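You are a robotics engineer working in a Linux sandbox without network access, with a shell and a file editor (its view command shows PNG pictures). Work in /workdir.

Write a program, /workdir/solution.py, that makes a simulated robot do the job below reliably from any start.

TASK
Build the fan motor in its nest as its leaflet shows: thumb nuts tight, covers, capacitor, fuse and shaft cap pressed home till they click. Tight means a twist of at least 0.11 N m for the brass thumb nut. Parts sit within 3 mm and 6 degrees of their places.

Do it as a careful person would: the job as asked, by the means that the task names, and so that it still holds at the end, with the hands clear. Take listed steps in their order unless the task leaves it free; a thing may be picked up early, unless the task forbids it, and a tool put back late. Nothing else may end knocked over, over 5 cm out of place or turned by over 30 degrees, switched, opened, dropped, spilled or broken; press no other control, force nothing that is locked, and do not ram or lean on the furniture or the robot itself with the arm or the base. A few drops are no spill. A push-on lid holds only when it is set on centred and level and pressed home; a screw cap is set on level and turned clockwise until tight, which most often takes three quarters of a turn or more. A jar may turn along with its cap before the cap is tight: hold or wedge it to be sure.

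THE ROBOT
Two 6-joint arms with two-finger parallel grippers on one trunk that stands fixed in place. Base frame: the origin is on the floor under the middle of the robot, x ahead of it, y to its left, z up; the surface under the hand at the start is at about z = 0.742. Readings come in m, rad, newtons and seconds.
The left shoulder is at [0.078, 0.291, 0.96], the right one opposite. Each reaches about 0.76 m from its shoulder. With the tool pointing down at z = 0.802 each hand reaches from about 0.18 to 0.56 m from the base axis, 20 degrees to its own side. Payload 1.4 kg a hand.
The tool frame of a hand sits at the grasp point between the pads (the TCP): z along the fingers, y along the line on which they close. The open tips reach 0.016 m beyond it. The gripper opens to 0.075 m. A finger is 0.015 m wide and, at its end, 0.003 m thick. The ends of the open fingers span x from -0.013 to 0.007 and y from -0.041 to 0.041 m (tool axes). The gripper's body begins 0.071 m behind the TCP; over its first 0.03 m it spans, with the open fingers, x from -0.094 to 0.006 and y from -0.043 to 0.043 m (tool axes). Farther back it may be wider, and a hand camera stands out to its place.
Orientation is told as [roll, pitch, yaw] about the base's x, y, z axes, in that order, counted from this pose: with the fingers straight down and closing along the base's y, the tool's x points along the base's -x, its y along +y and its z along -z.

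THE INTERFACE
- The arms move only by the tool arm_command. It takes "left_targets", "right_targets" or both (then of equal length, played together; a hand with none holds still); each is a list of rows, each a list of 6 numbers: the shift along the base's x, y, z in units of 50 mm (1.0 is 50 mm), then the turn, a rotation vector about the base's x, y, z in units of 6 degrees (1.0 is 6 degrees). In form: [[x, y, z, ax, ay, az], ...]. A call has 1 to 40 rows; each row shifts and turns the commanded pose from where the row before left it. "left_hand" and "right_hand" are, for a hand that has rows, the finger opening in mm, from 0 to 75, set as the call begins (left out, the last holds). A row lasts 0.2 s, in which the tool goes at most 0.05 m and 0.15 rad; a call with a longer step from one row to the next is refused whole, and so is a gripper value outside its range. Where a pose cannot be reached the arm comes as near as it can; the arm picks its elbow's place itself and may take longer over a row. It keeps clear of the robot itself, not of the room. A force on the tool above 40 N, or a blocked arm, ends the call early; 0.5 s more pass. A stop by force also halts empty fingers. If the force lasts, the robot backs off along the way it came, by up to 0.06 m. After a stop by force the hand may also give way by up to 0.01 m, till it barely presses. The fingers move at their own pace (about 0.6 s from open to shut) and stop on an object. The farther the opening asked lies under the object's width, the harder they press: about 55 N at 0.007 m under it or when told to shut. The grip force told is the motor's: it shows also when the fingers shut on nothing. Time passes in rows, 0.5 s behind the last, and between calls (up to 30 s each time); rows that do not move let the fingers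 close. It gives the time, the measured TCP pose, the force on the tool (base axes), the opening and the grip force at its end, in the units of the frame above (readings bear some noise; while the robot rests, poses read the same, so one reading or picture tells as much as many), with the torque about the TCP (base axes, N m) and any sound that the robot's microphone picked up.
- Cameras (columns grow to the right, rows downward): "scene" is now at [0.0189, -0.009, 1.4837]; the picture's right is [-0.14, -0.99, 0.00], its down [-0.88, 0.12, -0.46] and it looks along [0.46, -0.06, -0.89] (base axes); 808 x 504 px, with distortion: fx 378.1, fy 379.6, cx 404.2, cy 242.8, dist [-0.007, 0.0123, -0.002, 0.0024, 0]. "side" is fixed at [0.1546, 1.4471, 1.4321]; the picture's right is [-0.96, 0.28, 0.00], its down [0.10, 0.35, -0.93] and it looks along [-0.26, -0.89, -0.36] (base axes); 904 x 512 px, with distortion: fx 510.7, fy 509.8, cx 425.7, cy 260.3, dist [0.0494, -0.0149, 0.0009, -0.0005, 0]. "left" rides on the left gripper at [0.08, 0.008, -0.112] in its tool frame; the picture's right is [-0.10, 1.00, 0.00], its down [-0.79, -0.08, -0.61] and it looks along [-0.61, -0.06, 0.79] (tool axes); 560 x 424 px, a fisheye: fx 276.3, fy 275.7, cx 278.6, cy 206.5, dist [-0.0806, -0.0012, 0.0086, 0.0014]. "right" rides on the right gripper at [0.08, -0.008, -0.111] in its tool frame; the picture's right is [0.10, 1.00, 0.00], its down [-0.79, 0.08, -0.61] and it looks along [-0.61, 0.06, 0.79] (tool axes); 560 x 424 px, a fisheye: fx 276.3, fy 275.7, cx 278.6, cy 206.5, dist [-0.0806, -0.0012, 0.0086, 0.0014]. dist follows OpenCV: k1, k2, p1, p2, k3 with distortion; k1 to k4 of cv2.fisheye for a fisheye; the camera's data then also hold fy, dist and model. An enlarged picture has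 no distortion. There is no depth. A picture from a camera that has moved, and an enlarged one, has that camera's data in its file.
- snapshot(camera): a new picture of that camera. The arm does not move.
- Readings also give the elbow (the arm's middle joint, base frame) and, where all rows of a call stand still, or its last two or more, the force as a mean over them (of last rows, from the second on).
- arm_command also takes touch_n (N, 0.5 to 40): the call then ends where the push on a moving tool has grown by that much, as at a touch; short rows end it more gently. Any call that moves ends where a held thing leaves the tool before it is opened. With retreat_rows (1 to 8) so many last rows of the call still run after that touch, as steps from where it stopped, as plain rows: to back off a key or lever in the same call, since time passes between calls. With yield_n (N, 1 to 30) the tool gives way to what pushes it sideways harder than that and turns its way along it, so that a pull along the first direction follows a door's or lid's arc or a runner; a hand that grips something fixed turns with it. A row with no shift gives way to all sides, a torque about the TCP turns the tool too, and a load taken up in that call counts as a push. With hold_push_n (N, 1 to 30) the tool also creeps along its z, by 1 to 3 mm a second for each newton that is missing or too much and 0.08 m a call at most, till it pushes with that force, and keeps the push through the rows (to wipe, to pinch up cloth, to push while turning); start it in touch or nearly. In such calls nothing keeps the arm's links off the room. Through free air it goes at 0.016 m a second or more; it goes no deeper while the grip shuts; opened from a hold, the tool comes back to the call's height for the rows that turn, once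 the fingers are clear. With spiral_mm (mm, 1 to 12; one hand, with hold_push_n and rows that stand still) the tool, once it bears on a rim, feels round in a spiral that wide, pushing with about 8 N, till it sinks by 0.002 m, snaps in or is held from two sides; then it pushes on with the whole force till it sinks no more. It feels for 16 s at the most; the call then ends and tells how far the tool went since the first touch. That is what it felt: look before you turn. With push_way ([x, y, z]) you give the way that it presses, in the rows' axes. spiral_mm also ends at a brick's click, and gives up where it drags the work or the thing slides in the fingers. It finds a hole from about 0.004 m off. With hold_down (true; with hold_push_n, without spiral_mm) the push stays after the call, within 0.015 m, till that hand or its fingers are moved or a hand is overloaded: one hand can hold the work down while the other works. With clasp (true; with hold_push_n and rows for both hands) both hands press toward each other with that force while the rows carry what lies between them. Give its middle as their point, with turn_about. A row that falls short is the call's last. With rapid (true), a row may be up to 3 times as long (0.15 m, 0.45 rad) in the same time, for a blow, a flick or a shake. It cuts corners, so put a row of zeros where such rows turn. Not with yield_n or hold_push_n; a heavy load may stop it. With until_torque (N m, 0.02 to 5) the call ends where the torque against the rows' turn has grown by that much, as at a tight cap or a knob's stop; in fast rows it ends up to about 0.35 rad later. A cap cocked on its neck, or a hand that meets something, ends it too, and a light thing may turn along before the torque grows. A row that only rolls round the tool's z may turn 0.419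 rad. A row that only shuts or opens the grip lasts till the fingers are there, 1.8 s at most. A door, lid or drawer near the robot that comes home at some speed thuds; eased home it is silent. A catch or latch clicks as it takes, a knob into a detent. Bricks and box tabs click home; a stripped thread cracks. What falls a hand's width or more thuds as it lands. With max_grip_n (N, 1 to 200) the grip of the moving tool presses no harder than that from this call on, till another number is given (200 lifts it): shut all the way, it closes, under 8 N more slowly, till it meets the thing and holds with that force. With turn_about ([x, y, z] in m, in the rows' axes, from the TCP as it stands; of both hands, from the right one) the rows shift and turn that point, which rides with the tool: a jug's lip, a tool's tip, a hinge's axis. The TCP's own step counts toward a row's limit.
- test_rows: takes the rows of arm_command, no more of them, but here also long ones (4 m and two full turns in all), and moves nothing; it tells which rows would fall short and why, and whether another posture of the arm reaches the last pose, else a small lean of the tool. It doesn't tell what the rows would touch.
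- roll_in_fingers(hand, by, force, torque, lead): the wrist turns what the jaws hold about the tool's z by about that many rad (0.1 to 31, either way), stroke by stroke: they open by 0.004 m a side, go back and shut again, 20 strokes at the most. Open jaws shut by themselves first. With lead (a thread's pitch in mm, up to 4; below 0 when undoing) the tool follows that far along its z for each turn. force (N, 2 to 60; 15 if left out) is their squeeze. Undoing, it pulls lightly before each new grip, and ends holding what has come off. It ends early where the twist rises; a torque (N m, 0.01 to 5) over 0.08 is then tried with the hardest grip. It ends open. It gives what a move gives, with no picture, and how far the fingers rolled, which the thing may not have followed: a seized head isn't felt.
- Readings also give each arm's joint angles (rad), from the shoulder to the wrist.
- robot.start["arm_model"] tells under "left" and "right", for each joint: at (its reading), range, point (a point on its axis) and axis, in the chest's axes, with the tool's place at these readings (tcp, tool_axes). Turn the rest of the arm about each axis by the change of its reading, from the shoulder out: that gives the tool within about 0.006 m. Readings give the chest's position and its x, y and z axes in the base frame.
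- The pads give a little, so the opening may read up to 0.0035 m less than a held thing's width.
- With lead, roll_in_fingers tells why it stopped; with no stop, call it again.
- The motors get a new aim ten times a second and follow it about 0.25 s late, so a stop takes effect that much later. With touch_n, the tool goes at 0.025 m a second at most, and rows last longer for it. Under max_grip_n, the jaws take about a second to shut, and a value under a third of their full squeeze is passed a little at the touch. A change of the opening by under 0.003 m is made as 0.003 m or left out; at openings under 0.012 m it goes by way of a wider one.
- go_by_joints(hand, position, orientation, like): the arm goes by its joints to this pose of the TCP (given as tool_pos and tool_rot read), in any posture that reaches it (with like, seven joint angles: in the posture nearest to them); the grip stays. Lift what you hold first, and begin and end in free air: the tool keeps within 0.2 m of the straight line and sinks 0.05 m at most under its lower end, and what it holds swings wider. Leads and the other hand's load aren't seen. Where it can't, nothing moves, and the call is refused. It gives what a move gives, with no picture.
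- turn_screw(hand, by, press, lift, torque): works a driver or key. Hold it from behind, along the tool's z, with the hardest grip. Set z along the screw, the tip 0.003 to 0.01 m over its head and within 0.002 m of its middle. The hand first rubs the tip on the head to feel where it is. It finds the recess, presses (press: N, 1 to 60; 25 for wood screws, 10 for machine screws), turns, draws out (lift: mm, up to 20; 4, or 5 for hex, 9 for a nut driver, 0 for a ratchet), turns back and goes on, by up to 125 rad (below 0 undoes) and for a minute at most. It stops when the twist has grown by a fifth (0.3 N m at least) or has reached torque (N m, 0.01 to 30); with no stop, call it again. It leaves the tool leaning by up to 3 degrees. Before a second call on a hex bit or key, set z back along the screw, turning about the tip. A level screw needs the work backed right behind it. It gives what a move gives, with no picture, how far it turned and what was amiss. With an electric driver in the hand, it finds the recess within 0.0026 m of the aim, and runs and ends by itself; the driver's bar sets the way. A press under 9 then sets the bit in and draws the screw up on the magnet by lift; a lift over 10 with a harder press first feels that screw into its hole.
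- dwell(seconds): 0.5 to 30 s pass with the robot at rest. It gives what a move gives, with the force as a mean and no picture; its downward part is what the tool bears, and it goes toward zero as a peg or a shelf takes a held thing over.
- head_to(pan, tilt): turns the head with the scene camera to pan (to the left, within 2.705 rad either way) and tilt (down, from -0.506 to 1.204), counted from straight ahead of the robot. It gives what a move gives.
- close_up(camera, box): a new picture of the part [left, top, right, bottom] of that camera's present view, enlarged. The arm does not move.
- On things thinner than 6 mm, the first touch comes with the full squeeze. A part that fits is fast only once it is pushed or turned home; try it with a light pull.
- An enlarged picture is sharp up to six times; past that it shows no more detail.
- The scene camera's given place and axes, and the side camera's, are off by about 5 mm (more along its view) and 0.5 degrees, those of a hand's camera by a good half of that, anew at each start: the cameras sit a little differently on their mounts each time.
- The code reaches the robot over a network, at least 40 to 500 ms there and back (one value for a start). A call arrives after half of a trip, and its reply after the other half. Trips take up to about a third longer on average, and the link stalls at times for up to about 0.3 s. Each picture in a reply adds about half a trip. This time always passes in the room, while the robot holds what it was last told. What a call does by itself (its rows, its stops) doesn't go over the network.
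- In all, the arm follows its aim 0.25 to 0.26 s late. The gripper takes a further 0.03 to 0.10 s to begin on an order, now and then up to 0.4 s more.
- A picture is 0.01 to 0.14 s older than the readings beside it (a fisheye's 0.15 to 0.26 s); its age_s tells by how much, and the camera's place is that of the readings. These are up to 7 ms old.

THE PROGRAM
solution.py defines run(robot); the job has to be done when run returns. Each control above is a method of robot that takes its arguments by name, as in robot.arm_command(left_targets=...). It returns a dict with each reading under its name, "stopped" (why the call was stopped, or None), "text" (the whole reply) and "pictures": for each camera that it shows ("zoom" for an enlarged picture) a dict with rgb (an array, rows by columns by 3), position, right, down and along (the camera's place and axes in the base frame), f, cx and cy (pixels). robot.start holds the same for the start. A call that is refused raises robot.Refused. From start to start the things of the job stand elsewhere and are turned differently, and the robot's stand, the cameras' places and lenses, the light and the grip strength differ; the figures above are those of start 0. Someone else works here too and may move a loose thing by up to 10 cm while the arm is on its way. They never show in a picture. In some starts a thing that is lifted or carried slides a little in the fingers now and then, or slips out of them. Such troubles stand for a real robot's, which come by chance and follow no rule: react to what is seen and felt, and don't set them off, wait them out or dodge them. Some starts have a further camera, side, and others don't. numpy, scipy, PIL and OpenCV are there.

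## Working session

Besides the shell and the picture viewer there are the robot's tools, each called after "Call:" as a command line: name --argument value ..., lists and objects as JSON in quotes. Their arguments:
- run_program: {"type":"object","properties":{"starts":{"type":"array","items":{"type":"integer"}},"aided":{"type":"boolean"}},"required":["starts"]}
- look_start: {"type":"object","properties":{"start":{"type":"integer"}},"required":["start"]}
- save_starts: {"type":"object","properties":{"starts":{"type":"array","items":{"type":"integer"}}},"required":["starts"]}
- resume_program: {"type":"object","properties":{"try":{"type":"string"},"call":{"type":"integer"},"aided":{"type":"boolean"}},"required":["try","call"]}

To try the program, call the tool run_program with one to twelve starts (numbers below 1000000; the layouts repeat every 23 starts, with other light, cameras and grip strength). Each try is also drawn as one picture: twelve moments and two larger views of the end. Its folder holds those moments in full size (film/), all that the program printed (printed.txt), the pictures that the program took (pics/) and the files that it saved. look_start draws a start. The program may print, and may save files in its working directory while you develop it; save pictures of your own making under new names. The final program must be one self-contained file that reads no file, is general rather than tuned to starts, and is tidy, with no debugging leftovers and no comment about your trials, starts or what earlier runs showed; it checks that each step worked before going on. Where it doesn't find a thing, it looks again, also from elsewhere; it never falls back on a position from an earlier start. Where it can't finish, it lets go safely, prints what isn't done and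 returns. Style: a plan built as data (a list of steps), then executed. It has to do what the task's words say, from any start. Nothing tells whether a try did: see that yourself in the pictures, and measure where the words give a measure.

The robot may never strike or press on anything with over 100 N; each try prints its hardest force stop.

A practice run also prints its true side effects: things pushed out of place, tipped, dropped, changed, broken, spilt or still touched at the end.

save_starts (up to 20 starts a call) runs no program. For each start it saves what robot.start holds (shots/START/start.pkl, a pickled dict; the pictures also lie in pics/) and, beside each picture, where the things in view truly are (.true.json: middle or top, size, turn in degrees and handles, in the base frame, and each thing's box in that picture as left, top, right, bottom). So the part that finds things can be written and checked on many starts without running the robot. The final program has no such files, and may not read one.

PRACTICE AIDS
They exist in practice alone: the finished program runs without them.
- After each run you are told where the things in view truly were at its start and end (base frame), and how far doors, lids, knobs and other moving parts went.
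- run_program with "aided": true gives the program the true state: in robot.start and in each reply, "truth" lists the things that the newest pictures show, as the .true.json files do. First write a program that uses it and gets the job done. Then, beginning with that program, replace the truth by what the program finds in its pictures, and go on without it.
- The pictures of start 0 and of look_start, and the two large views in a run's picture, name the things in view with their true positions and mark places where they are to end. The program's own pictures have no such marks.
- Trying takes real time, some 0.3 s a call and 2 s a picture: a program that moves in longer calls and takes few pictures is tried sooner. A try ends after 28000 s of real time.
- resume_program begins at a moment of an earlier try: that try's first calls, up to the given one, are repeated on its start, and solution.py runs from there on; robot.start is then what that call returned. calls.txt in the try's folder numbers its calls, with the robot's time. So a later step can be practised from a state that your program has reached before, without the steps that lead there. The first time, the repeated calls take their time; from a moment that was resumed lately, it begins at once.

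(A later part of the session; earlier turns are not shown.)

```bash
cd /workdir; cat src/70_skills.py src/72_fitting.py
```

```text
# ---------------------------------------------------------------- taking and setting down

def lookout(bench, thing, plan):
    """From where, in a thing's frame, the hand sees it before a grasp: back along the fingers, and higher for a better view."""
    hand, T = plan.hand, bench.pose(thing)
    back = np.clip(0.03 - carry(inverse(plan.grasp), thing.kind.corners)[:, 2].min(), 0.035, 0.09)
    tools = [moved(T @ plan.grasp @ pose(-UP * back), UP * rise) for rise in np.arange(0, 0.09, 0.02)]
    points, others, obstacles = carry(T, thing.kind.skin), bench.bodies(bench.present([thing])), bench.obstacles([thing])

    def merit(tool):
        eye = (tool @ bench.belief[hand.mount])[:3, 3]
        return (in_sight(eye, points, others).mean() + 0.6 * min(unit(eye - points.mean(0))[2], 0.5) - 2 * tool[2, 3]
                + hand.reaches(tool, 0.02) + 100 * clearance(gripper(plan.opening), tool, obstacles, 0.006))

    return inverse(T) @ max(tools, key=merit)


def approach(bench, thing, plan):
    """Brings the open hand over a thing, by sight; tells whether the thing rests as the plan took it to."""
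    hand, over = plan.hand, lookout(bench, thing, plan)
    travel(bench, hand, bench.pose(thing) @ over, plan.opening)
    for _ in range(3):
        if not bench.recognise(hand, thing):
            return False
        if np.linalg.norm((bench.pose(thing) @ over - hand.true())[:3, 3]) < 3 * MM:
            break
        hand.settle(hand.line(bench.pose(thing) @ over, 0.01))
    return True


def take(bench, thing, plan):
    """Grips a thing over which the hand stands, and lifts it; tells whether it sits in the fingers as was planned."""
    hand, kind, tool = plan.hand, thing.kind, bench.pose(thing) @ plan.grasp
    for rises, within in (((0.028, 0.014), (1.3, 1.3, 4)), ((-2 * MM * plan.rough,), (1.8, 1.8, 1.5))):
        hand.glide(*(moved(tool, way_out(tool) * rise) for rise in rises))
        hand.home_in(PAD, carry(tool, PAD) + way_out(tool) * rises[-1], within)
    thing.missed += (tool,)
    overlap = carry(bench.pose(thing), kind.corners)[:, 2].max() - carry(tool, FINGERTIPS)[:, 2].min()
    if (hand.true() - tool)[2, 3] > np.clip(overlap - 3.5 * MM, 5 * MM, 9 * MM):
        hand.withdraw(0.035)
        raise Trouble(f"the fingers do not get down to the {thing.name}")
    hand.grip(plan.width - kind.squash * MM, LIGHT_GRIP if plan.rough else FULL_GRIP)
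    thing.hidden, thing.home = False, bench.pose(thing)[:3, 3] if thing.home is None else thing.home
    if not (min(kind.jaws) * MM if plan.rough else plan.width) - 7 * MM < hand.width < plan.width + 2 * MM:
        let_go(bench, hand, min(plan.opening, hand.width + 8 * MM), (0.035,))
        raise Trouble(f"the fingers did not close on the {thing.name}")
    held, thing.missed = inverse(hand.true()) @ bench.pose(thing), ()
    middle = carry(held, kind.middle)
    bench.put(thing, moved(held, [0, -middle[1], 0]), bench.IN_HAND, hand)
    hand.burden = kind.weight, middle
    if kind.squash < 10:
        across = np.r_[held[1, :3], 0]
        thing.strain = np.eye(4) + np.outer(across, across) * ((hand.width + MM) / plan.width - 1)
    hand.settle(hand.line(moved(hand.true(), UP * 0.035), 0.008))
    if plan.rough:
        return True
    bench.check_hold(hand, thing)
    return bench.read_marks(hand, thing) and angle_between(bench.belief[thing][:3, 2], held[:3, 2]) < 12 * DEG


def let_go(bench, hand, opening, rises):
    """Opens the fingers and draws the hand off."""
    for thing in bench.things:
        if thing.holder is hand:
            bench.put(thing, bench.pose(thing), spread(0.7, 1))
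    hand.burden = None
    hand.send([hand.q + hand.bias(hand.q)] * 2)
    hand.grip(opening)
    hand.withdraw(*rises)


def set_aside(bench, thing, plan, unseen=False):
    """Sets a held thing down on the mat."""
    hand, goal = plan.hand, plan.tool @ inverse(plan.grasp)
    travel(bench, hand, moved(plan.tool, UP * 0.02))
    if not unseen:
        bench.belief.loosen(thing, bench.IN_HAND)
        bench.check_hold(hand, thing)
    tool = goal @ inverse(bench.belief[thing])
    if not hand.reaches(tool, 0) or clearance(gripper(hand.width), tool, bench.obstacles(), 0.01) < 0:
        tool = plan.tool
    tool = moved(grounded(thing, tool, bench.belief[thing]), -UP * MM)
    hand.rub(tool, PAD, 1, 0, hand.line(tool, 3 * MM))
    if not unseen and (hand.true() - tool)[2, 3] > 13 * MM:
        bench.shunned.append(goal[:3, 3])
        hand.rise(0.03)
        raise Trouble(f"something is in the way where the {thing.name} was to be set down")
    let_go(bench, hand, plan.width + 14 * MM, (0.035,))
    middles = (carry(T, thing.kind.middle) for T in (bench.pose(thing), goal))
    bench.put(thing, moved(goal, np.subtract(*middles) * [1, 1, 0]), bench.ON_TABLE)


def put_aside(bench, thing, avoid=(), roughest=np.inf):
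    """Brings a thing to a roomy place on the mat; tells whether there was a way to."""
    plan = plan_aside(bench, thing, avoid) or plan_rough(bench, thing, avoid, roughest)
    if plan and approach(bench, thing, plan):
        set_aside(bench, thing, plan if take(bench, thing, plan) else plan_held(bench, thing), plan.rough)
        if plan.rough:
            thing.lost = True
            clear_hands(bench)
            bench.survey()
    return plan is not None


def make_room(bench, thing, goals=()):
    """Shifts what keeps the hand from a thing or its goals, or the thing itself, or at last the stand; tells whether it could."""
    def shifted(movable, places, **how):
        others, wanted = hindrances(bench, thing, functools.partial(places, bench, thing, **how), movable)
        return any(put_aside(bench, other, wanted) for other in others)

    parts, everything = bench.loose([thing]), [one for one in bench.present([thing]) if not one.built]
    if goals and not easiest(sum(ends_of(bench, thing, bench.obstacles([thing, *parts]), goals), [])):
        return False
    return (shifted(parts, starts_of) or shifted(parts, ends_of, goals=goals) or put_aside(bench, thing, roughest=6)
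            or shifted(everything, starts_of) or shifted(everything, starts_of, rough=True) or put_aside(bench, thing))


def hiding_places(bench, kind):
    """Yields places where a thing was sought in vain, and then others that cover what the head camera cannot see."""
    places = [place for sought, place in bench.doubts if sought is kind][-2:]
    cells = bench.unseen[np.linalg.norm(bench.unseen - bench.pose(bench.nest)[:3, 3], axis=1) < 0.42]
    while places or len(cells):
        place = places.pop() if places else cells[cKDTree(cells).query_ball_point(cells, 0.1, return_length=True).argmax()]
        cells = cells[np.linalg.norm(cells - place, axis=1) > 0.12]
        yield place


def seek(bench, name):
    """The loose thing of a name that is nearest to the nest; the hands' cameras look where the head's cannot."""
    for thorough, pitch in ((False, -0.6), (True, 0)):
        for place in hiding_places(bench, KINDS[name]):
            if bench.nearest_loose(name):
                break
            hand = min(bench.hands, key=lambda one: np.linalg.norm(one.base - place))
            with tolerated():
                travel(bench, hand, vantage(bench, hand, place, 0.28, 0, pitch))
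                for found in bench.search(Survey(hand.picture(place[None], 0.14)), thorough, [(gripper(hand.width)[:3], hand.true())]):
                    found.hidden = True
    if not (thing := bench.nearest_loose(name)):
        raise Trouble(f"no {name} is in sight")
    return thing


def fetch(bench, name, goals):
    """Gets a thing of a name into a hand, so that it can be brought to one of its goals; gives it and the plan for that."""
    thing = seek(bench, name)
    for _ in range(9):
        plan = plan_carry(bench, thing, goals)
        if plan is None:
            if not make_room(bench, thing, goals):
                raise Trouble(f"no grasp brings the {name} to its place")
            thing = seek(bench, name)
        elif approach(bench, thing, plan):
            if not take(bench, thing, plan) or plan.final:
                plan = plan_held(bench, thing, goals)
            if plan.final:
                return thing, plan
            set_aside(bench, thing, plan)
    raise Trouble(f"the {name} was taken up too often")


def clear_hands(bench):
    """Puts down what the hands hold and takes them out of the way."""
    for thing in bench.present():
        hand = thing.holder
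        for unseen in (False, False, True):
            if thing.holder and hand.width > min(thing.kind.jaws) * MM / 2:
                with tolerated():
                    set_aside(bench, thing, plan_held(bench, thing), unseen)
        if thing.holder and hand.width <= min(thing.kind.jaws) * MM / 2:
            thing.holder, thing.lost, hand.burden = None, True, None
    for hand in bench.hands:
        park(bench, hand)


# ---------------------------------------------------------------- fitting a part

class Fitting:
    """A held part on its way down into its seat."""

    OFFSETS = np.array([(0, 0), (0, 0), (1.3, 0), (-1.3, 0), (0, 1), (0, -1), (2.4, 0), (-2.4, 0), (1.2, 1.2), (-1.2, -1.2),
                        (1.2, -1.2), (-1.2, 1.2)]) * MM

    def __init__(self, bench, thing, step, plan):
        self.bench, self.thing, self.step, self.plan, self.hand = bench, thing, step, plan, plan.hand
        self.goal = plan.tool @ inverse(plan.grasp)
        self.seat = pose(carry(bench.pose(bench.nest), np.array(step.seat) * MM), turn_onto(self.goal[:3, 2], UP) @ self.goal[:3, :3])
        self.drops = self.goal[2, 3] > self.seat[2, 3] + 2 * MM
        self.leans = angle_between(self.goal[:3, 2], UP) > 2.5 * DEG
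        self.shallow = step.lead < 4
        self.guide = bench.last_built(step.guide)
        self.widest = min(0.45 * thing.kind.bulk.half.min(), 7 * MM)

    @property
    def point(self):
        return self.bench.belief[self.thing][:3, 3]

    def foot(self):
        return self.bench.pose(self.thing)[:3, 3]

    def height(self):
        return self.foot()[2] - TABLE_Z

    def proud(self):
        """How far the part is over its seat."""
        return self.foot()[2] - self.seat[2, 3]

    def target(self, height, guided=False):
        """The place of the part's foot at a height over the table; if guided, on the axis of the part that it meets."""
        place = np.r_[self.goal[:2, 3], TABLE_Z + height]
        if guided and self.guide is not self.bench.nest:
            place[:2] = carry(self.bench.pose(self.guide), UP * self.guide.kind.height)[:2]
        return place

    def tool(self, place):
        return pose(place, self.goal[:3, :3]) @ inverse(self.bench.belief[self.thing])

    def look(self, place):
        bench = self.bench
        bench.orient(self.hand)
        bench.belief.loosen(self.thing, bench.IN_HAND / 9)
        bench.check_hold(self.hand, self.thing, [place - UP * 0.015])
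        bench.study(self.hand, bench.view, self.guide)
        if clearance(gripper(self.hand.width), self.tool(self.goal[:3, 3]), bench.obstacles(), 0) < -4 * MM:
            raise Trouble(f"the {self.thing.name} has moved in the fingers")

    def line_up(self, height):
        for _ in range(4):
            self.look(self.target(height, True))
            over = self.target(height + 8 * MM, True)
            tilt = np.linalg.norm(vector_of(self.bench.pose(self.thing) @ inverse(self.goal)))
            if np.linalg.norm((self.foot() - over) * [1, 1, 0.5]) < 3.5 * MM and tilt < 2 * DEG:
                break
            self.hand.settle(self.hand.line(self.tool(over), 0.01))

    def inside(self, gate, guided):
        """Whether the part is seen to be in a gate. Of a shallow one, its height alone does not tell."""
        miss = self.foot() - self.target(gate - self.step.lead * MM, guided)
        if not self.shallow:
            return np.linalg.norm(miss[:2]) < 6 * MM and self.height() < gate - 2.2 * MM
        miss[2], ray = max(miss[2] - (self.goal - self.seat)[2, 3], 0), unit(self.foot() - self.hand.camera()[:3, 3])
        return np.linalg.norm(miss - ray * (miss @ ray) / 2) < 1.4 * MM

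    def enter(self, gate, guided):
        """Pokes the part into a gate; if it meets the rim, rubs it about there until it sinks in or is caught in the middle."""
        hand, drift, extra, trail, on_rim = self.hand, np.zeros(3), np.zeros(3), [], False
        sight = spin(2, heading(self.foot() - hand.camera()[:3, 3]))[:, :2]
        for k, offset in enumerate(self.OFFSETS):
            place = self.target(gate, guided) + sight @ offset
            if not on_rim:
                if k or abs(self.height() - gate - 7 * MM) > 4 * MM:
                    hand.glide(self.tool(place + UP * 7 * MM))
                hand.home_in(self.point, place + UP * 7 * MM, (1, 1, 4))
                hand.glide(self.tool(place - drift - UP * min(self.step.lead, 4) * MM))
                if not self.shallow and self.inside(gate, guided):
                    return
                drift = np.clip(drift + (self.foot() - place) * [0.5, 0.5, 0], -3 * MM, 3 * MM)
            if self.step.gently:
                hand.rub(self.tool(place - drift - UP * 4 * MM), self.point, 0, 0)
            else:
                hand.rub(self.tool(place + extra - UP * MM), self.point, 1.2 + 0.1 * k, min((1 + k) * MM, self.widest))
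            self.look(place)
            aside = np.linalg.norm((self.foot() - self.target(gate, guided))[:2])
            trail.append(self.foot())
            caught = k > 2 and aside < 1.5 * MM and np.ptp(trail[-3:], axis=0).max() < 0.5 * MM and self.height() < gate + MM
            if caught or self.inside(gate, guided):
                return
            on_rim = not self.step.gently and (aside < 4 * MM or self.height() > gate + MM)
            if on_rim:
                extra = np.clip(extra + (place - self.foot()) * [0.5, 0.5, 0], -4 * MM, 4 * MM)
            else:
                hand.rise(gate + 7 * MM - self.height())
        self.thing.sure = -1.0 if self.thing.sure < 3 else 2.0
        raise Trouble(f"the {self.thing.name} does not go in")

    def lower(self, height, force):
        """Lets the part down to a height, where it bears on what it meets; tells whether a loose-fitting one got there."""
        tool = self.tool(self.target(height))
        self.hand.rub(tool, self.point, force, force * 2 * MM, self.hand.line(tool, 3 * MM))
        if self.height() > height + 3.5 * MM and not self.step.tight:
            self.look(self.target(height))
            return self.height() < height + 3.5 * MM
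        return True

    def run(self):
        gates, end = np.array(self.step.gates) * MM, self.goal[2, 3] - TABLE_Z
        top = max(self.step.top * MM, end)
        travel(self.bench, self.hand, self.tool(self.target(top + 12 * MM, True)))
        try:
            self.line_up(top)
            for _ in range(3):
                for k, gate in enumerate(gates):
                    if end + 2 * MM < gate < self.height() + 6 * MM:
                        self.enter(gate, k == 0)
                if self.shallow or self.lower(end, 0 if self.drops else 2):
                    return
            raise Trouble(f"the {self.thing.name} does not go down")
        except Trouble:
            self.hand.rise(max(0, top + 12 * MM - self.height()))
            raise

    def release(self):
        """Opens the fingers as far as there is room, and draws them off little by little."""
        hand, obstacles = self.hand, self.bench.obstacles()
        tools = [moved(hand.true(), UP * rise) for rise in (0, 0.012, 0.025)]
        roomy = (opening for opening in np.minimum(hand.width + np.arange(15, 7, -1) * MM, 0.075)
                 if min(clearance(gripper(opening), tool, obstacles, 0.003) for tool in tools) > 2 * MM)
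        let_go(self.bench, hand, next(roomy, self.plan.opening), (0.008, 0.016, 0.025) if self.shallow else (0.025,))

    def accept(self):
        """Takes the part to be as low as its seat, which the camera cannot tell so well."""
        self.bench.belief.values[self.thing] = moved(self.bench.pose(self.thing), -UP * self.proud())

    def sits(self, proud, lean):
        """Whether the part is at most so many mm over its seat, and leans by at most so many degrees."""
        return self.proud() < proud * MM and angle_between(self.bench.pose(self.thing)[:3, 2], UP) < lean * DEG

    def inspect(self):
        """Looks how the part sits once it is let go, from elsewhere too if it does not show well."""
        bench, hand, thing = self.bench, self.hand, self.thing
        hand.settle([hand.q])
        for swivel in (None, -0.6, 0.6):
            bench.put(thing, self.seat, spread((0.8, 0.8, 2), (2, 2, 1)))
            if swivel:
                travel(bench, hand, vantage(bench, hand, self.foot(), 0.17, swivel, 0.3))
            bench.orient(hand)
            if bench.look(hand, thing, spread(3, 6), need=0.45) or thing.clicked:
                return
            merit, rival = bench.leaning(hand, thing, (14, 28))
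            if merit > 0.62:
                bench.put(thing, rival, bench.LEANING)
                return
        thing.lost, thing.built = True, False
        raise Trouble(f"the {thing.name} is not in its seat")

    def thumb(self, most, ahead, aside):
        """Presses with the fingertips on the part, which was let go, some mm off its middle as seen from the arm."""
        bench, hand, turn = self.bench, self.hand, self.plan.tool[:3, :3]
        opening, height = np.array(self.thing.kind.thumb) * MM
        tip = FINGERTIPS[np.argmin(FINGERTIPS @ turn[2])]
        shift = spin(2, heading(self.foot() - hand.base)) @ (ahead, aside, 0) * MM
        touch = pose(carry(bench.pose(self.thing), UP * height) + shift - turn @ tip, turn)
        if np.linalg.norm((touch - hand.true())[:3, 3]) > 0.05:
            travel(bench, hand, moved(touch, UP * 0.06), self.plan.opening)
        hand.settle(hand.line(moved(touch, UP * 8 * MM), 0.008))
        hand.grip(opening)
        bench.orient(hand)
        hand.sounds = ""
        hand.rub(touch, tip, 1.5, 0, hand.line(touch, 3 * MM))
        self.press(moved(touch, -UP * self.proud()), tip, most)
        hand.grip(self.plan.opening)
        hand.glide(moved(touch, UP * 0.02))

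    def press(self, tool, point, most):
        """Pushes a point of the tool down ever harder, until there is a click; then eases off."""
        hand, force, aim = self.hand, 0, tool
        while force < most and not hand.clicked():
            aim = moved(tool, UP * max(0, (carry(hand.true(), point) - carry(tool, point))[2]))
            force = 0 if hand.push(aim, point, np.linspace(force, force + 4, 4)[1:]) else force + 4
            if not force:
                break
        hand.push(aim, point, np.linspace(force, 0, 4))
        self.thing.clicked |= hand.clicked()
```

```bash
cd /workdir; cat src/90_plan.py src/75_screw.py
```

```text
# ---------------------------------------------------------------- the plan

@dataclass
class Look:
    """Map the table from the head, with the hands out of sight."""

    def __str__(self):
        return "find the nest and the parts"

    def do(self, bench):
        for hand in bench.hands:
            hand.move([hand.rest])
        bench.survey()


@dataclass
class Calibrate:
    """Learn an arm's errors from a few views of the nest."""
    side: str

    def __str__(self):
        return f"find the {self.side} hand's true place"

    def do(self, bench):
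        calibrate(bench, next(hand for hand in bench.hands if hand.side == self.side))


@dataclass
class Place:
    """Fetch a part and set it into its seat."""
    part: str
    seat: tuple             # where its foot ends, in the nest's frame (mm)
    gates: tuple            # heights of its foot at which it has to find a way in (mm)
    guide: str = "nest"     # what it meets at the first gate
    over: float = 0.0       # the height of what it must be lifted over, if that is above the first gate (mm)
    drops: tuple = (0,)     # how far over its seat it may be let go, where the fingers cannot follow (mm)
    tilts: tuple = (0,)     # how far it may lean about the nest's y when let go, to keep the fingers off the posts (deg)
    lead: float = 4.0       # how far it slips into a gate without being pushed (mm)
    tight: bool = False     # whether it has to be pushed in
    left: tuple = (2.5, 5)  # how far over its seat (mm) and how much cocked (deg) it may be left
    gently: bool = False    # whether its guide is loose, and must not be rubbed on

    def __str__(self):
        return f"set the {self.part} in"

    @property
    def top(self):
        return max(self.over, self.gates[0])

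    def goals(self, bench):
        seat, half = bench.pose(bench.nest) @ pose(np.array(self.seat) * MM), KINDS[self.part].bulk.half[0]
        return [(seat @ pose(UP * (drop * MM + half * abs(tilt) * DEG), spin(1, tilt * DEG)),
                 (self.top - self.seat[2] - drop + 14) * MM, drop / 3 + abs(tilt) / 2) for drop in self.drops for tilt in self.tilts]

    def do(self, bench):
        thing, plan = fetch(bench, self.part, self.goals(bench))
        plan.hand.sounds = ""
        fitting = thing.fitting = Fitting(bench, thing, self, plan)
        fitting.run()
        if self.tight and not (fitting.drops or fitting.leans):
            fitting.press(fitting.tool(fitting.seat[:3, 3]), fitting.point, 24)
        fitting.release()
        fitting.inspect()
        if not thing.clicked and not fitting.sits(*self.left):
            raise Trouble(f"the {self.part} does not sit right")
        if not self.tight and fitting.sits(2.5, 5):
            fitting.accept()
        thing.built = True
        bench.placed.append(thing)


@dataclass
class Gather:
    """Bring the parts nearer that the motor would shut off once it is built up."""

    def __str__(self):
        return "gather the parts behind the nest"

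    @staticmethod
    def shut_off(bench, thing):
        places = [step for step in PLAN if isinstance(step, Place)]
        turn = max(k for k, step in enumerate(places) if step.part == thing.name)
        motor = np.vstack([carry(bench.pose(bench.nest), KINDS[step.part].skin + np.array(step.seat) * MM) for step in places[:turn + 1]])
        obstacles = np.r_[bench.obstacles(bench.loose()), np.c_[motor, np.full(len(motor), 6 * MM)]]
        return not easiest(sum(starts_of(bench, thing, obstacles), []))

    def do(self, bench):
        for _ in range(8):
            if not any(self.shut_off(bench, thing) and make_room(bench, thing) for thing in bench.loose()):
                break


@dataclass
class PutBack:
    """Return the wooden stand, unturned, if it had to make way."""

    def __str__(self):
        return "put the stand back"

    def do(self, bench):
        home = bench.stand.home
        if home is not None and np.linalg.norm((T := bench.pose(seek(bench, "stand")))[:3, 3] - home) > 15 * MM:
            set_aside(bench, *fetch(bench, "stand", [(pose(home, T[:3, :3]), 0.035, 0)]))


@dataclass
class Press:
    """Press a part home, if it is not yet: till it clicks or, if it has no catch, till it is seen to be down."""
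    part: str
    clicks: bool = True
    force: float = 28.0     # N, at first; later tries are harder and off the middle, in case the part is cocked

    def __str__(self):
        return f"press the {self.part} home"

    def do(self, bench):
        if not bench.placed[-1].built:
            bench.placed[-1].fitting.step.do(bench)
        thing = bench.placed[-1]
        for more, ahead, aside in ((0, 0, 0), (2, 3.5, 0), (4, 1.5, 2), (4, 1.5, -2), (6, -2, 0), (8, 4.5, 0)):
            if thing.clicked or not self.clicks and thing.fitting.sits(1.5, 4):
                break
            thing.fitting.thumb(self.force + more, ahead, aside)
            thing.fitting.inspect()
        if not thing.clicked and not thing.fitting.sits(2.5, 5):
            thing.built = False
            raise Trouble(f"the {self.part} does not go home")
        if self.clicks and not thing.clicked:
            print(f"The {self.part} is seen to be down, but no click was heard.")
        thing.fitting.accept()


@dataclass
class Screw:
    """Screw the nut that was set on last down tight."""
    seat: tuple

    def __str__(self):
        return "screw the thumb nut tight"

    def do(self, bench):
        screw_down(bench, bench.last_built("nut"), carry(bench.pose(bench.nest), np.array(self.seat) * MM))


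TRIES = 7
SHAFT_TOP = 149.3
PLAN = [
    Look(), Calibrate("left"), Calibrate("right"),
    Place("fuse", (-66, 0, 13), (17,), tilts=(0, -4, -8), lead=2.6, tight=True, left=(12, 10)), Press("fuse"),
    Place("capacitor", (66, 0, 13), (17,), tilts=(0, 4, 8), lead=2.4, tight=True, left=(12, 10)), Press("capacitor"),
    Place("bush", (0, 0, 13), (23.1,), lead=1.2, tight=True, left=(12, 5)), Press("bush", clicks=False),
    Place("felt ring", (0, 0, 13), (33,), drops=(10, 14), tight=True, left=(12, 22)),
    Press("felt ring", clicks=False, force=4),
    Place("black cover", (0, 0, 13), (29,), "felt ring", drops=(0, 3, 6, 10), tight=True, left=(12, 5)), Press("black cover"),
    Place("spacer", (0, 0, 35.5), (38,), "black cover", lead=2.5, left=(4.5, 16)), Press("spacer", clicks=False, force=2),
    Gather(),
    Place("stator", (0, 0, 38), (88,)),
    Place("rotor", (0, 0, 14.3), (47.5,), "spacer", over=80, gently=True),
    Place("spacer", (0, 0, 70), (SHAFT_TOP,), "rotor", drops=(0, 4, 8)),
    Place("shield", (0, 0, 68), (133.5, 100), "rotor"),
    *(step for x, y in POSTS for step in (Place("nut", (x, y, 92.3), (100,)), Screw((x, y, 86.8)))),
    Place("bush", (0, 0, 86.8), (SHAFT_TOP,), "rotor", tight=True, left=(12, 5)), Press("bush", clicks=False),
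    Place("felt ring", (0, 0, 86.8), (106.8,), "rotor", over=SHAFT_TOP, drops=(10, 14), tight=True, left=(12, 22)),
    Press("felt ring", clicks=False, force=4),
    Place("blue cover", (0, 0, 86.8), (128.8, 102.8), "rotor", over=SHAFT_TOP, drops=(0, 3, 6, 10), tight=True, left=(12, 5)),
    Press("blue cover"),
    Place("shaft cap", (0, 0, 129.5), (SHAFT_TOP,), "rotor", tight=True, left=(12, 5)), Press("shaft cap"),
    PutBack(),
]


def perform(bench, step):
    """Does a step, with a fresh look at the table after each mishap; tells whether it worked."""
    for _ in range(TRIES):
        with tolerated():
            if not any(hand.burden for hand in bench.hands):
                step.do(bench)
                return True
        with tolerated():
            clear_hands(bench)
            bench.survey()
    return False


def run(robot):
    bench = Bench(robot, [step.part for step in PLAN if isinstance(step, Place)])
    for k, step in enumerate(PLAN):
        if not perform(bench, step):
            print("Not done:", "; ".join(map(str, PLAN[k:])))
            break
    with tolerated():
        clear_hands(bench)


# ---------------------------------------------------------------- screwing a nut down

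TIGHT = 0.125       # N m
THREAD_PITCH = 0.8 * MM
NUT_OPENING = 26 * MM
STROKE_STEP = 7.5 * DEG
BRIEF_SHAKE = np.array([1.5, 1.5, -1.3, -1.3, 1, 1, -0.6, -0.6, 0])


def widest_stroke(bench, nut, seat):
    """The hand that can turn a nut farthest in one go, its pose at the stroke's start, and the stroke's angle."""
    grasps, yaws = grasps_of(nut.kind), np.arange(np.pi, -np.pi, -STROKE_STEP / 2)
    obstacles = bench.obstacles([nut])
    obstacles = obstacles[(obstacles[:, 2] > seat[2] + 2 * MM) & (np.linalg.norm((obstacles[:, :3] - seat)[:, :2], axis=1) > 4 * MM)]
    best = -np.inf, None, None, 0
    for hand, lean in itertools.product(bench.hands, range(17)):
        tools = np.array([pose(seat, spin(2, heading(seat - hand.base) + yaw)) @ grasps.tools[33 + lean] for yaw in yaws])
        reached = hand.reaches(np.array([tools, pose(UP * 0.03) @ tools]), 0.08).all(0)
        gaps = np.array([ok and clearance(gripper(NUT_OPENING), tool, obstacles, 0.005) for ok, tool in zip(reached, tools)])
        bent = hand.joints(tools)[:, 2] > -0.55
        for fit, risk in (((gaps > 4 * MM) & bent, 0), (gaps > 4 * MM, 0.35), (gaps > 1.5 * MM, 0.75)):
            for run in np.split(np.arange(len(fit)), np.nonzero(np.diff(fit))[0] + 1):
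                run = run[max(0, len(run) - 49) // 2:][:49]
                merit = np.log(len(run)) - 0.02 * lean - 0.25 * (hand is not nut.fitting.hand) - risk
                if fit[run[0]] and len(run) > 4 and merit > best[0]:
                    best = merit, hand, tools[run[0]], (len(run) - 1) * STROKE_STEP / 2
    if best[1] is None:
        raise Trouble("no hand can turn the nut")
    return best[1:]


def turn_nut(hand, start, seat, sweep, angle):
    """Strokes a nut clockwise by an angle, or till the fingers slip on it; gives the twist that it then bears."""
    def arc(end, step, rise=0):
        turns = np.linspace(0, end, round(end / step) + 1)
        return hand.joints(np.array([motion(np.r_[UP * rise, -UP * turn], seat) @ start for turn in turns]))

    def ready():
        """Brings the open fingers to the stroke's start, from above if they are caught; tells whether they got there."""
        hand.anchor()
        for within in (4, 4, 4.5, 5, 5.5):
            if np.linalg.norm((hand.true() - start)[:3, 3]) < within * MM:
                return True
            if hand.pressed():
                hand.glide(moved(hand.true(), UP * 12 * MM), moved(start, UP * 12 * MM))
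            hand.settle(hand.line(start, 6 * MM))
        return False

    def stroke(opening, legs):
        """Turns leg by leg, opens and goes back a little higher; gives the twist after each leg for which the hold was good."""
        twists = []
        if ready():
            for leg in legs:
                if hand.move(leg, opening) or abs(hand.width - max(opening, 17 * MM)) > 2 * MM:
                    break
                twists.append(hand.wrench[5])
            back = raised[np.abs(whole - hand.q).sum(1).argmin()::-1]
            hand.settle([*[hand.aim - hand.bias(hand.aim)] * len(legs[:3]), *back, whole[0]], NUT_OPENING, BRIEF_SHAKE)
        return twists

    def measure():
        """The twist in a short stroke, less that which the arm feels with open fingers."""
        idle, loaded = stroke(NUT_OPENING, steps[::2])[1:], stroke(0, steps)[3:]
        return np.mean(loaded) - np.mean(idle) if idle and loaded else 0

    whole, raised = arc(sweep, STROKE_STEP), arc(sweep, STROKE_STEP, min(sweep * 5, 7) * MM)
    steps = arc(min(sweep, 32 * DEG), 4 * DEG)[:, None]
    for _ in range(int(angle / sweep) + 1):
        twists = stroke(0, [whole])
        if not twists:
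            break
        if twists[0] > 0.1 and (twist := measure()) > TIGHT:
            return twist
    return measure()


def screw_down(bench, nut, seat):
    """Turns a nut until it is tight, and sees between whiles how far it has gone down."""
    hand, start, sweep = widest_stroke(bench, nut, seat)
    over, twist = moved(start, UP * 0.024), 0
    travel(bench, hand, over, NUT_OPENING)
    for _ in range(8):
        bench.orient(hand)
        if not bench.choose(hand, nut, [pose(seat + UP * rise * MM) for rise in (0, 3, 6)], spread((0.7, 0.7, 1.5), 1)):
            raise Trouble("the nut is not on its post")
        height = bench.pose(nut)[2, 3] - seat[2]
        if twist > TIGHT and height < 1.5 * MM:
            return
        hand.settle(hand.line(start, 6 * MM))
        twist = turn_nut(hand, start, seat, sweep, 2 * np.pi * (max(height, 0) / THREAD_PITCH + 2))
        lifted = moved(hand.true(), UP * (over - hand.true())[2, 3])
        hand.settle([*hand.line(lifted, 6 * MM), *hand.line(over, 0.01, lifted)])
    raise Trouble("the nut does not come tight")
```

```bash
cd /workdir; cat src/60_planner.py; ls runs/043_start157 | head -80
```

```text
# ---------------------------------------------------------------- choosing grasps

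SNUG = 0.7 * MM
AMPLE = np.array([0, 0, 0, 8 * MM])
ROOMS = (8, AMPLE), (24, AMPLE), (24, AMPLE / 3)


@dataclass
class Grasps:
    """Tool poses in a thing's frame. Those of one family hold it alike, by its symmetry."""
    tools: np.ndarray
    family: np.ndarray
    width: np.ndarray
    cost: np.ndarray
    rough: bool = False     # whether the hand may be rolled, and come nearer to its limits
    taken: bool = False     # whether the thing is in the fingers already


@functools.lru_cache(None)
def grasps_of(kind):
    rows = []
    holds = [(hold, 0) for hold in kind.holds] + [(122, 2), (122, 4)] * (kind is KINDS["rotor"])
    for step, lean, (rank, (hold, short)) in itertools.product(range(24), range(-33, 34), enumerate(holds)):
        if kind.jaws[0] != kind.jaws[1] and step % 6 or short and not 19 < lean < 25:
            continue
        turn = spin(1, -lean * 4 * DEG) @ DOWN
        tips = (FINGERTIPS - PAD) @ turn.T
        beyond = max(0, (tips[:, 0] * np.sign(lean)).max() - kind.bulk.half[step // 6 % 2] + 2.5 * MM) + short * MM
        place = np.array([-np.sign(lean) * beyond, 0, hold * MM - tips[:, 2].min()]) - turn @ PAD
        family = (step % (24 // kind.turns if kind.turns else 1) * 67 + lean + 33) * len(holds) + rank
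        rows.append((pose(turn=spin(2, step * 15 * DEG)) @ pose(place, turn), family,
                     kind.jaws[1 - step // 6 % 2] * MM, 0.4 * rank + 1.5 * short))
    if kind.lies:
        lying, first_free = kind.resting(np.zeros(3), 0, LYING), max(row[1] for row in rows) + 1
        for k, (yaw, lean) in enumerate(itertools.product((90, 270), range(-42, 55, 8))):
            tool, width = reaching_down(kind, lying, yaw, lean, 0)
            rows.append((tool, first_free + k, width, 0.5))
    return Grasps(*(np.array(column) for column in zip(*rows)))


def reaching_down(kind, T, yaw, lean, roll):
    """A tool pose in a resting thing's frame that has its bulk between the fingertips, and the width there."""
    turn = spin(2, yaw * DEG) @ spin(1, -lean * DEG) @ DOWN @ spin(2, roll * DEG)
    width = np.ptp(carry(T, kind.bulk.corners) @ turn[:, 1])
    middle = carry(T, kind.bulk.middle)
    floor = middle[2] + 7 * MM if kind is KINDS["rotor"] else TABLE_Z + 2.5 * MM
    rise = floor - ((FINGERTIPS - PAD) @ turn[2]).min() + abs(turn[2, 1]) * (width / 2 + 5 * MM) - middle[2]
    slope = unit(UP - turn[:, 1] * turn[2, 1])
    return inverse(T) @ pose(middle + slope * rise / slope[2] - turn @ PAD, turn), width


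@functools.lru_cache(None)
def rough_grasps(kind, attitude):
    """Grasps from any side, also askew, that are good enough to shift a small thing."""
    T, rows = kind.resting(np.zeros(3), 0, attitude), []
    rolls = (0, 8, -8, 16, -16, 25, -25, 35, -35, 46, -46, 58, -58)
    for yaw, lean, roll, short in (*itertools.product(range(0, 360, 15), range(-42, 63, 4), rolls, [0]),
                                   *itertools.product(range(0, 360, 6), range(46, 67, 2), rolls, [4])):
        tool, width = reaching_down(kind, T, yaw, lean, roll)
        askew = abs(np.sin(2 * yaw * DEG)) * (attitude == LYING)
        rows.append((tool @ pose(-UP * short * MM), len(rows), width, 12 * abs((T @ tool)[2, 1]) + 2 * askew + 0.6 * short))
    return Grasps(*(np.array(column) for column in zip(*rows)), rough=True)


class Station:
    """A resting pose of a thing, and for one hand the cost of each grasp there.

    The costs are first those of reach and posture; room for the hand is checked only when asked.
    """

    def __init__(self, hand, kind, T, grasps, rise, spare, obstacles, cost=0.0):
        self.hand, self.kind, self.pose, self.grasps = hand, kind, T, grasps
        self.rise, self.spare, self.obstacles = rise, spare, obstacles
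        tools = T @ grasps.tools
        rolls = grasps.rough or kind is KINDS["rotor"] and abs(T[2, 2]) < 0.7
        flattest = 0.05 if grasps.rough or kind is KINDS["rotor"] else -0.15
        self.index = np.nonzero((tools[:, 2, 2] < flattest) & (tools[:, 2, 0] < 0.72 + 0.1 * grasps.rough)
                                & (np.abs(tools[:, 2, 1]) < 0.2 + rolls))[0]
        self.tools = tools[self.index]
        lean = np.arccos(np.clip(-self.tools[:, 2, :3] @ spin(1, 12 * DEG)[:, 2], -1, 1))
        lowest = (self.tools[:, 2, :3] @ np.vstack([s.corners for s in gripper(0.02)]).T).min(1) + self.tools[:, 2, 3]
        ends = np.array([self.tools, pose(UP * rise) @ self.tools])
        joints = hand.joints(ends)
        self.cost = ((cost + grasps.cost)[self.index] + (lean / (35 * DEG)) ** 2 + 0.1 * (joints[0, :, 4:] ** 2).sum(1)
                     + 2 * np.clip(1 - hand.slack(joints).min(0) / 0.35, 0, 1) ** 2)
        self.cost[~hand.reaches(ends, 0.03 if grasps.rough else 0.06).all(0) | (lowest < TABLE_Z)] = np.inf
        self.checked = np.zeros(len(self.index), bool)
        self.tally()

    def tally(self):
        self.best = np.full(self.grasps.family.max() + 1, np.inf)
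        np.minimum.at(self.best, self.grasps.family[self.index], self.cost)

    def shun(self, tools):
        """Adds to the cost of the grasps that are much like some tool poses."""
        for tool in tools:
            self.cost += 3 * (np.linalg.norm((self.tools - tool) * [1, 1, 1, 15], axis=(1, 2)) < 0.25)
        self.tally()
        return self

    def choice(self, family):
        return np.argmin(np.where(self.grasps.family[self.index] == family, self.cost, np.inf))

    def opening(self, k):
        return min(0.075, self.grasps.width[self.index[k]] + self.spare)

    def check(self, k, least=SNUG):
        """Adds the cost of a tight spot to a grasp; tells whether that had been done before."""
        if self.checked[k]:
            return True
        own = carry(self.pose, self.kind.skin[:0 if self.grasps.taken else None])
        obstacles = np.r_[self.obstacles, np.c_[own, np.zeros(len(own))]]
        gap = 0.01
        for rise in (0, self.rise):
            if gap > least:
                gap = min(gap, clearance(gripper(self.opening(k)), moved(self.tools[k], way_out(self.tools[k]) * rise), obstacles, 0.006))
        self.cost[k] += np.inf if gap <= least else (3 * max(0, 1 - gap / 0.004) ** 2
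                                                     + 3 * (1 - clearance(HAND_BODY, self.tools[k], obstacles, 0.015) / 0.015) ** 2
                                                     + 6 * (clearance([VIEW_CONE], self.tools[k], obstacles[obstacles[:, 3] > 0], 0) < 0))
        self.checked[k] = True
        self.tally()
        return False


@dataclass
class Carry:
    """One hand takes a thing by a grasp and sets it down, in the end with the tool at `tool`."""
    hand: Hand
    grasp: np.ndarray
    width: float
    opening: float
    goal: np.ndarray
    tool: np.ndarray
    final: bool
    cost: float
    rough: bool = False


def cheapest_carry(starts, goals, stops=(), most=1):
    """The first carry of the cheapest way from a start to a goal, in up to `most` carries by way of stops.

    Starts, goals and stops are lists of places, each a list of one Station for each hand.
    """
    places = [*starts, *stops, *goals]
    is_stop = np.array([0] * len(starts) + [1] * len(stops) + [0] * len(goals), bool)
    table = np.array([np.concatenate([station.best for station in place]) for place in places])
    families = len(places[0][0].best)
    while True:
        reached = np.r_[np.zeros(len(starts)), np.full(len(places) - len(starts), np.inf)]
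        trail, ends = [], []
        for _ in range(most):
            taken = reached[:, None] + table
            source = taken.argmin(0)
            set_down = taken.min(0) + table + 2.5
            trail.append((source, set_down.argmin(1)))
            ends.append(set_down.min(1)[-len(goals):])
            reached = np.where(is_stop, set_down.min(1), np.inf)
        count, goal = np.unravel_index(np.argmin(ends), np.shape(ends))
        cost = ends[count][goal]
        if not np.isfinite(cost):
            return None
        place, settled = len(places) - len(goals) + goal, True
        for source, column in trail[count::-1]:
            hand, family = divmod(column[place], families)
            pair = []
            for index in (place, source[column[place]]):
                station = places[index][hand]
                pair.append((station, station.choice(family)))
                settled &= station.check(pair[-1][1])
                table[index, hand * families:(hand + 1) * families] = station.best
            place = index
        if settled:
            (to, j), (start, i) = pair
            return Carry(start.hand, start.grasps.tools[start.index[i]], start.grasps.width[start.index[i]],
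                         start.opening(i), to.pose, to.tools[j], count == 0, cost)


def easiest(stations, least=SNUG):
    """The station and the number of the cheapest grasp for which there is room, or None."""
    while stations:
        best = min(stations, key=lambda station: station.best.min())
        if not np.isfinite(best.best.min()):
            break
        k = best.cost.argmin()
        if best.check(k, least):
            return best, k
    return None


def stations_at(bench, thing, obstacles, T, rise, spare, cost=0.0, rough=False):
    grasps = rough_grasps(thing.kind, thing.kind.attitude(T)) if rough else grasps_of(thing.kind)
    return [Station(hand, thing.kind, T, grasps, rise, spare, obstacles, cost) for hand in bench.hands]


def starts_of(bench, thing, obstacles, rough=False):
    """The places for taking a thing from where it is, with the fingers wide open or less so."""
    kind, T = thing.kind, bench.pose(thing)
    if kind.reversible and T[2, 2] < 0:
        T = bench.belief.values[thing] = T @ pose(UP * kind.height, spin(0, np.pi))
    if abs(T[2, 2]) < 0.7:
        roll = np.arctan2(-T[2, 1], -T[2, 0])
        period = 2 * np.pi / (kind.turns or 360)
        T = bench.belief.values[thing] = T @ pose(turn=spin(2, roll - wrap(roll, period)))
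    return [[station.shun(thing.missed) for station in stations_at(bench, thing, obstacles, T, 0.035, spare, cost, rough)]
            for spare, cost in ((14 * MM, 0), (8 * MM, 1))]


def ends_of(bench, thing, obstacles, goals):
    """The places for letting a thing go at its goals. Of one that was lying, the camera should see more than an end."""
    blind = 5 * thing.kind.lies * (np.abs(grasps_of(thing.kind).tools[:, 2, :3] @ SIGHT) > np.cos(20 * DEG))
    return [stations_at(bench, thing, obstacles, goal, rise, 7 * MM, cost + blind) for goal, rise, cost in goals]


def stops_of(bench, thing, obstacles, avoid=()):
    """Yields sets of places for setting a thing down on the mat: a few with ample room first, then more and tighter ones."""
    for count, keep in ROOMS:
        kept = obstacles + keep
        if rests := resting_places(bench, thing, bench.pose(thing)[2, 2] < 0.7, avoid, count):
            yield [stations_at(bench, thing, kept, T, 0.035, 14 * MM) for T in rests]


def first(plans):
    return next(filter(None, plans), None)


def free_spots(bench, thing, count, avoid):
    """Roomy places on the mat, well apart and off some points, to set a thing down."""
    others = np.r_[bench.obstacles([thing])[::3, :3], np.reshape(avoid, (-1, 3)), np.reshape(bench.shunned, (-1, 3))]
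    spots, room = bench.free[:, :3], bench.free[:, 3]
    room = np.minimum(room, cKDTree(others[:, :2]).query(spots[:, :2])[0])
    merit = np.minimum(room, 0.07) - 0.15 * np.abs(bench.reach(spots) - 0.38)
    away = np.linalg.norm(spots - bench.pose(bench.nest)[:3, 3], axis=1)
    merit[(room < thing.kind.radius * 0.8 + 0.015) | (away > 0.36)] = -np.inf
    chosen = []
    while len(chosen) < count and np.isfinite(merit.max()):
        chosen.append(spots[merit.argmax()])
        merit[np.linalg.norm(spots - chosen[-1], axis=1) < (0.07 if count <= 8 else 0.04)] = -np.inf
    return chosen


def resting_places(bench, thing, lying, avoid=(), count=8):
    """Poses on the mat in which a thing can be set down; lying ones too if asked."""
    kind, places = thing.kind, []
    for spot in free_spots(bench, thing, count, avoid):
        if kind is not KINDS["rotor"]:
            yaws = np.arange(0, 2 * np.pi / kind.turns, 15 * DEG) if kind.turns > 1 else [heading(bench.pose(thing)[:3, 0])]
            places += [kind.resting(spot, yaw, STANDING) for yaw in yaws]
        if lying:
            places += [kind.resting(spot, yaw, LYING) for yaw in np.arange(0, 2 * np.pi, 20 * DEG)]
    return places


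def plan_carry(bench, thing, goals):
    """How to begin bringing a thing to one of its goals: poses, each with the way down to it and a cost."""
    obstacles = bench.obstacles([thing])
    starts = starts_of(bench, thing, obstacles)
    ends = ends_of(bench, thing, obstacles, goals)
    if not (easiest(sum(starts, [])) and easiest(sum(ends, []))):
        return None
    direct = cheapest_carry(starts, ends)
    if direct and direct.cost < 6:
        return direct
    return first(cheapest_carry(starts, ends, stops, 4) for stops in stops_of(bench, thing, obstacles)) or direct


def plan_aside(bench, thing, avoid=()):
    """How to bring a thing to a roomy place on the mat."""
    obstacles = bench.obstacles([thing])
    starts = starts_of(bench, thing, obstacles)
    return easiest(sum(starts, [])) and first(cheapest_carry(starts, stops) for stops in stops_of(bench, thing, obstacles, avoid))


def plan_rough(bench, thing, avoid, most):
    """How to bring a small thing to a roomy place on the mat by a grasp from any side."""
    obstacles, T = bench.obstacles([thing]), bench.pose(thing)
    found = thing.kind.radius < 0.03 and easiest(sum(starts_of(bench, thing, obstacles, True), []))
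    if found and found[0].cost[found[1]] < most:
        start, i = found
        grasp, width = start.grasps.tools[start.index[i]], start.grasps.width[start.index[i]]
        middle, only = carry(T, thing.kind.middle), Grasps(grasp[None], np.zeros(1, int), np.full(1, width), np.zeros(1), True)
        for count, keep in ROOMS:
            kept = obstacles + keep
            rests = [motion(np.r_[(spot - middle)[:2], 0, UP * yaw], middle) @ start.pose
                     for spot in free_spots(bench, thing, 2 * count, avoid) for yaw in np.radians(np.arange(-120, 121, 10))]
            if found := easiest([Station(start.hand, thing.kind, rest, only, 0.035, 8 * MM, kept, 30 * bench.reach(rest[:3, 3]))
                                 for rest in rests]):
                return Carry(start.hand, grasp, width, start.opening(i), found[0].pose, found[0].tools[0], True, start.cost[i], True)
    return None


def hindrances(bench, thing, places, movable):
    """Those of some things that keep the hand from a thing's places, and points where the hand wants to be."""
    hemmed, alone = (easiest(sum(places(bench.obstacles(but)), [])) for but in ([thing], [thing, *movable]))
    if not alone or hemmed and hemmed[0].cost[hemmed[1]] < alone[0].cost[alone[1]] + 3:
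        return [], ()
    station, k = alone
    solids, tool = gripper(station.opening(k)), station.tools[k]
    return ([one for one in movable if any(clearance(solids, moved(tool, UP * rise), bench.cloud(one), 0.01) <= SNUG for rise in (0, station.rise))],
            np.vstack([carry(tool, solid.corners) for solid in solids]))


def grounded(thing, tool, held):
    """A tool pose, raised or lowered till the thing that it holds is on the table, or else the hand nearly."""
    hand = np.vstack([solid.corners for solid in gripper(thing.holder.width)])
    return moved(tool, UP * (TABLE_Z - min(carry(tool @ held, thing.kind.corners)[:, 2].min(), carry(tool, hand)[:, 2].min() - MM / 2)))


def plan_held(bench, thing, goals=()):
    """Where a thing can go as it now sits in the fingers: to one of its goals, or else onto the mat."""
    hand, kind, obstacles = thing.holder, thing.kind, bench.obstacles()
    count = kind.turns or 24
    tools = np.array([pose(turn=spin(2, 2 * np.pi * k / count)) for k in range(count)]) @ inverse(bench.belief[thing])
    grasps = Grasps(tools, np.zeros(count, int), np.full(count, hand.width + MM), np.zeros(count), True, True)
    mat = ((rest, 0.035, 3.0 * (rest[2, 2] < 0.7)) for rest in resting_places(bench, thing, True))
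    anyhow = ((grounded(thing, pose(spot, spin(2, heading(spot - hand.base)) @ spin(1, -pitch) @ DOWN), bench.belief[thing])
               @ bench.belief[thing], 0.035, 0) for spot in free_spots(bench, thing, 12, ()) for pitch in (0, 0.35, 0.7))
    for places, final in ((goals, True), (mat, False), (anyhow, False)):
        kept = obstacles + AMPLE * (not final)
        if found := easiest([Station(hand, kind, T, grasps, rise, 6 * MM, kept, cost) for T, rise, cost in places], -1.5 * MM):
            station, k = found
            return Carry(hand, tools[0], grasps.width[0], station.opening(k), station.tools[k] @ bench.belief[thing],
                         station.tools[k], final, station.cost[k])
    raise Trouble(f"there is no place to put the {thing.name}")
anchor.txt
calls.txt
core_used.py
film
film.png
log.txt
look_102.jpg
look_11.jpg
look_112.jpg
look_115.jpg
look_122.jpg
look_124.jpg
look_130.jpg
look_134.jpg
look_14.jpg
look_143.jpg
look_145.jpg
look_151.jpg
look_154.jpg
look_155.jpg
look_157.jpg
look_158.jpg
look_162.jpg
look_163.jpg
look_165.jpg
look_166.jpg
look_168.jpg
look_169.jpg
look_17.jpg
look_171.jpg
look_172.jpg
look_179.jpg
look_180.jpg
look_183.jpg
look_194.jpg
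look_195.jpg
look_24.jpg
look_27.jpg
look_30.jpg
look_35.jpg
look_37.jpg
look_39.jpg
look_59.jpg
look_76.jpg
look_78.jpg
look_80.jpg
mem.txt
nudge.txt
over_55.png
over_6.png
over_72.png
over_98.png
pics
printed.txt
raw_102.png
raw_11.png
raw_112.png
raw_115.png
raw_122.png
raw_124.png
raw_130.png
raw_134.png
raw_14.png
raw_143.png
raw_145.png
raw_151.png
raw_154.png
raw_155.png
raw_157.png
raw_158.png
raw_162.png
raw_163.png
raw_165.png
raw_166.png
raw_168.png
raw_169.png
raw_17.png
raw_171.png
raw_172.png
raw_179.png
```

```bash
cd /workdir; cat dev/v2.py | head -20; python dev/v2.py 500 043_start157:35 043_start157:39 043_start157:59 043_start157:76 043_start157:80; cat runs/043_start157/printed.txt | head -20
```

```text
# contact sheet across runs: v2.py SIZE run:n run:rn ... (zoom factor with run:rn*2)
import sys,cv2,glob,numpy as np
S=int(sys.argv[1]);ims=[]
for a in sys.argv[2:]:
    run,n=a.split(':');z=1
    if '*' in n:n,z=n.split('*');z=float(z)
    d=sorted(glob.glob(f'/workdir/runs/*_start{run}' if '_' not in run else f'/workdir/runs/{run}'))[-1]
    if n[0]=='r':im=(255*(cv2.imread(f'{d}/raw_{n[1:]}.png')[::-1,::-1]/255.)**.75).astype(np.uint8)
    else:im=cv2.imread(f'{d}/look_{n}.jpg')
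    h,w=im.shape[:2];im=im[int(h/2-h/2/z):int(h/2+h/2/z),int(w/2-w/2/z):int(w/2+w/2/z)]
    im=cv2.resize(im,(S,S),interpolation=cv2.INTER_AREA);cv2.putText(im,a,(4,16),0,.55,(0,255,255),2);ims.append(im)
c=min(len(ims),1700//S)
while len(ims)%c:ims.append(ims[0]*0)
cv2.imwrite('/workdir/pics/a.png',np.vstack([np.hstack(ims[k:k+c]) for k in range(0,len(ims),c)]))
GAVE UP at 3 set the fuse in call 98
done 196 calls
```

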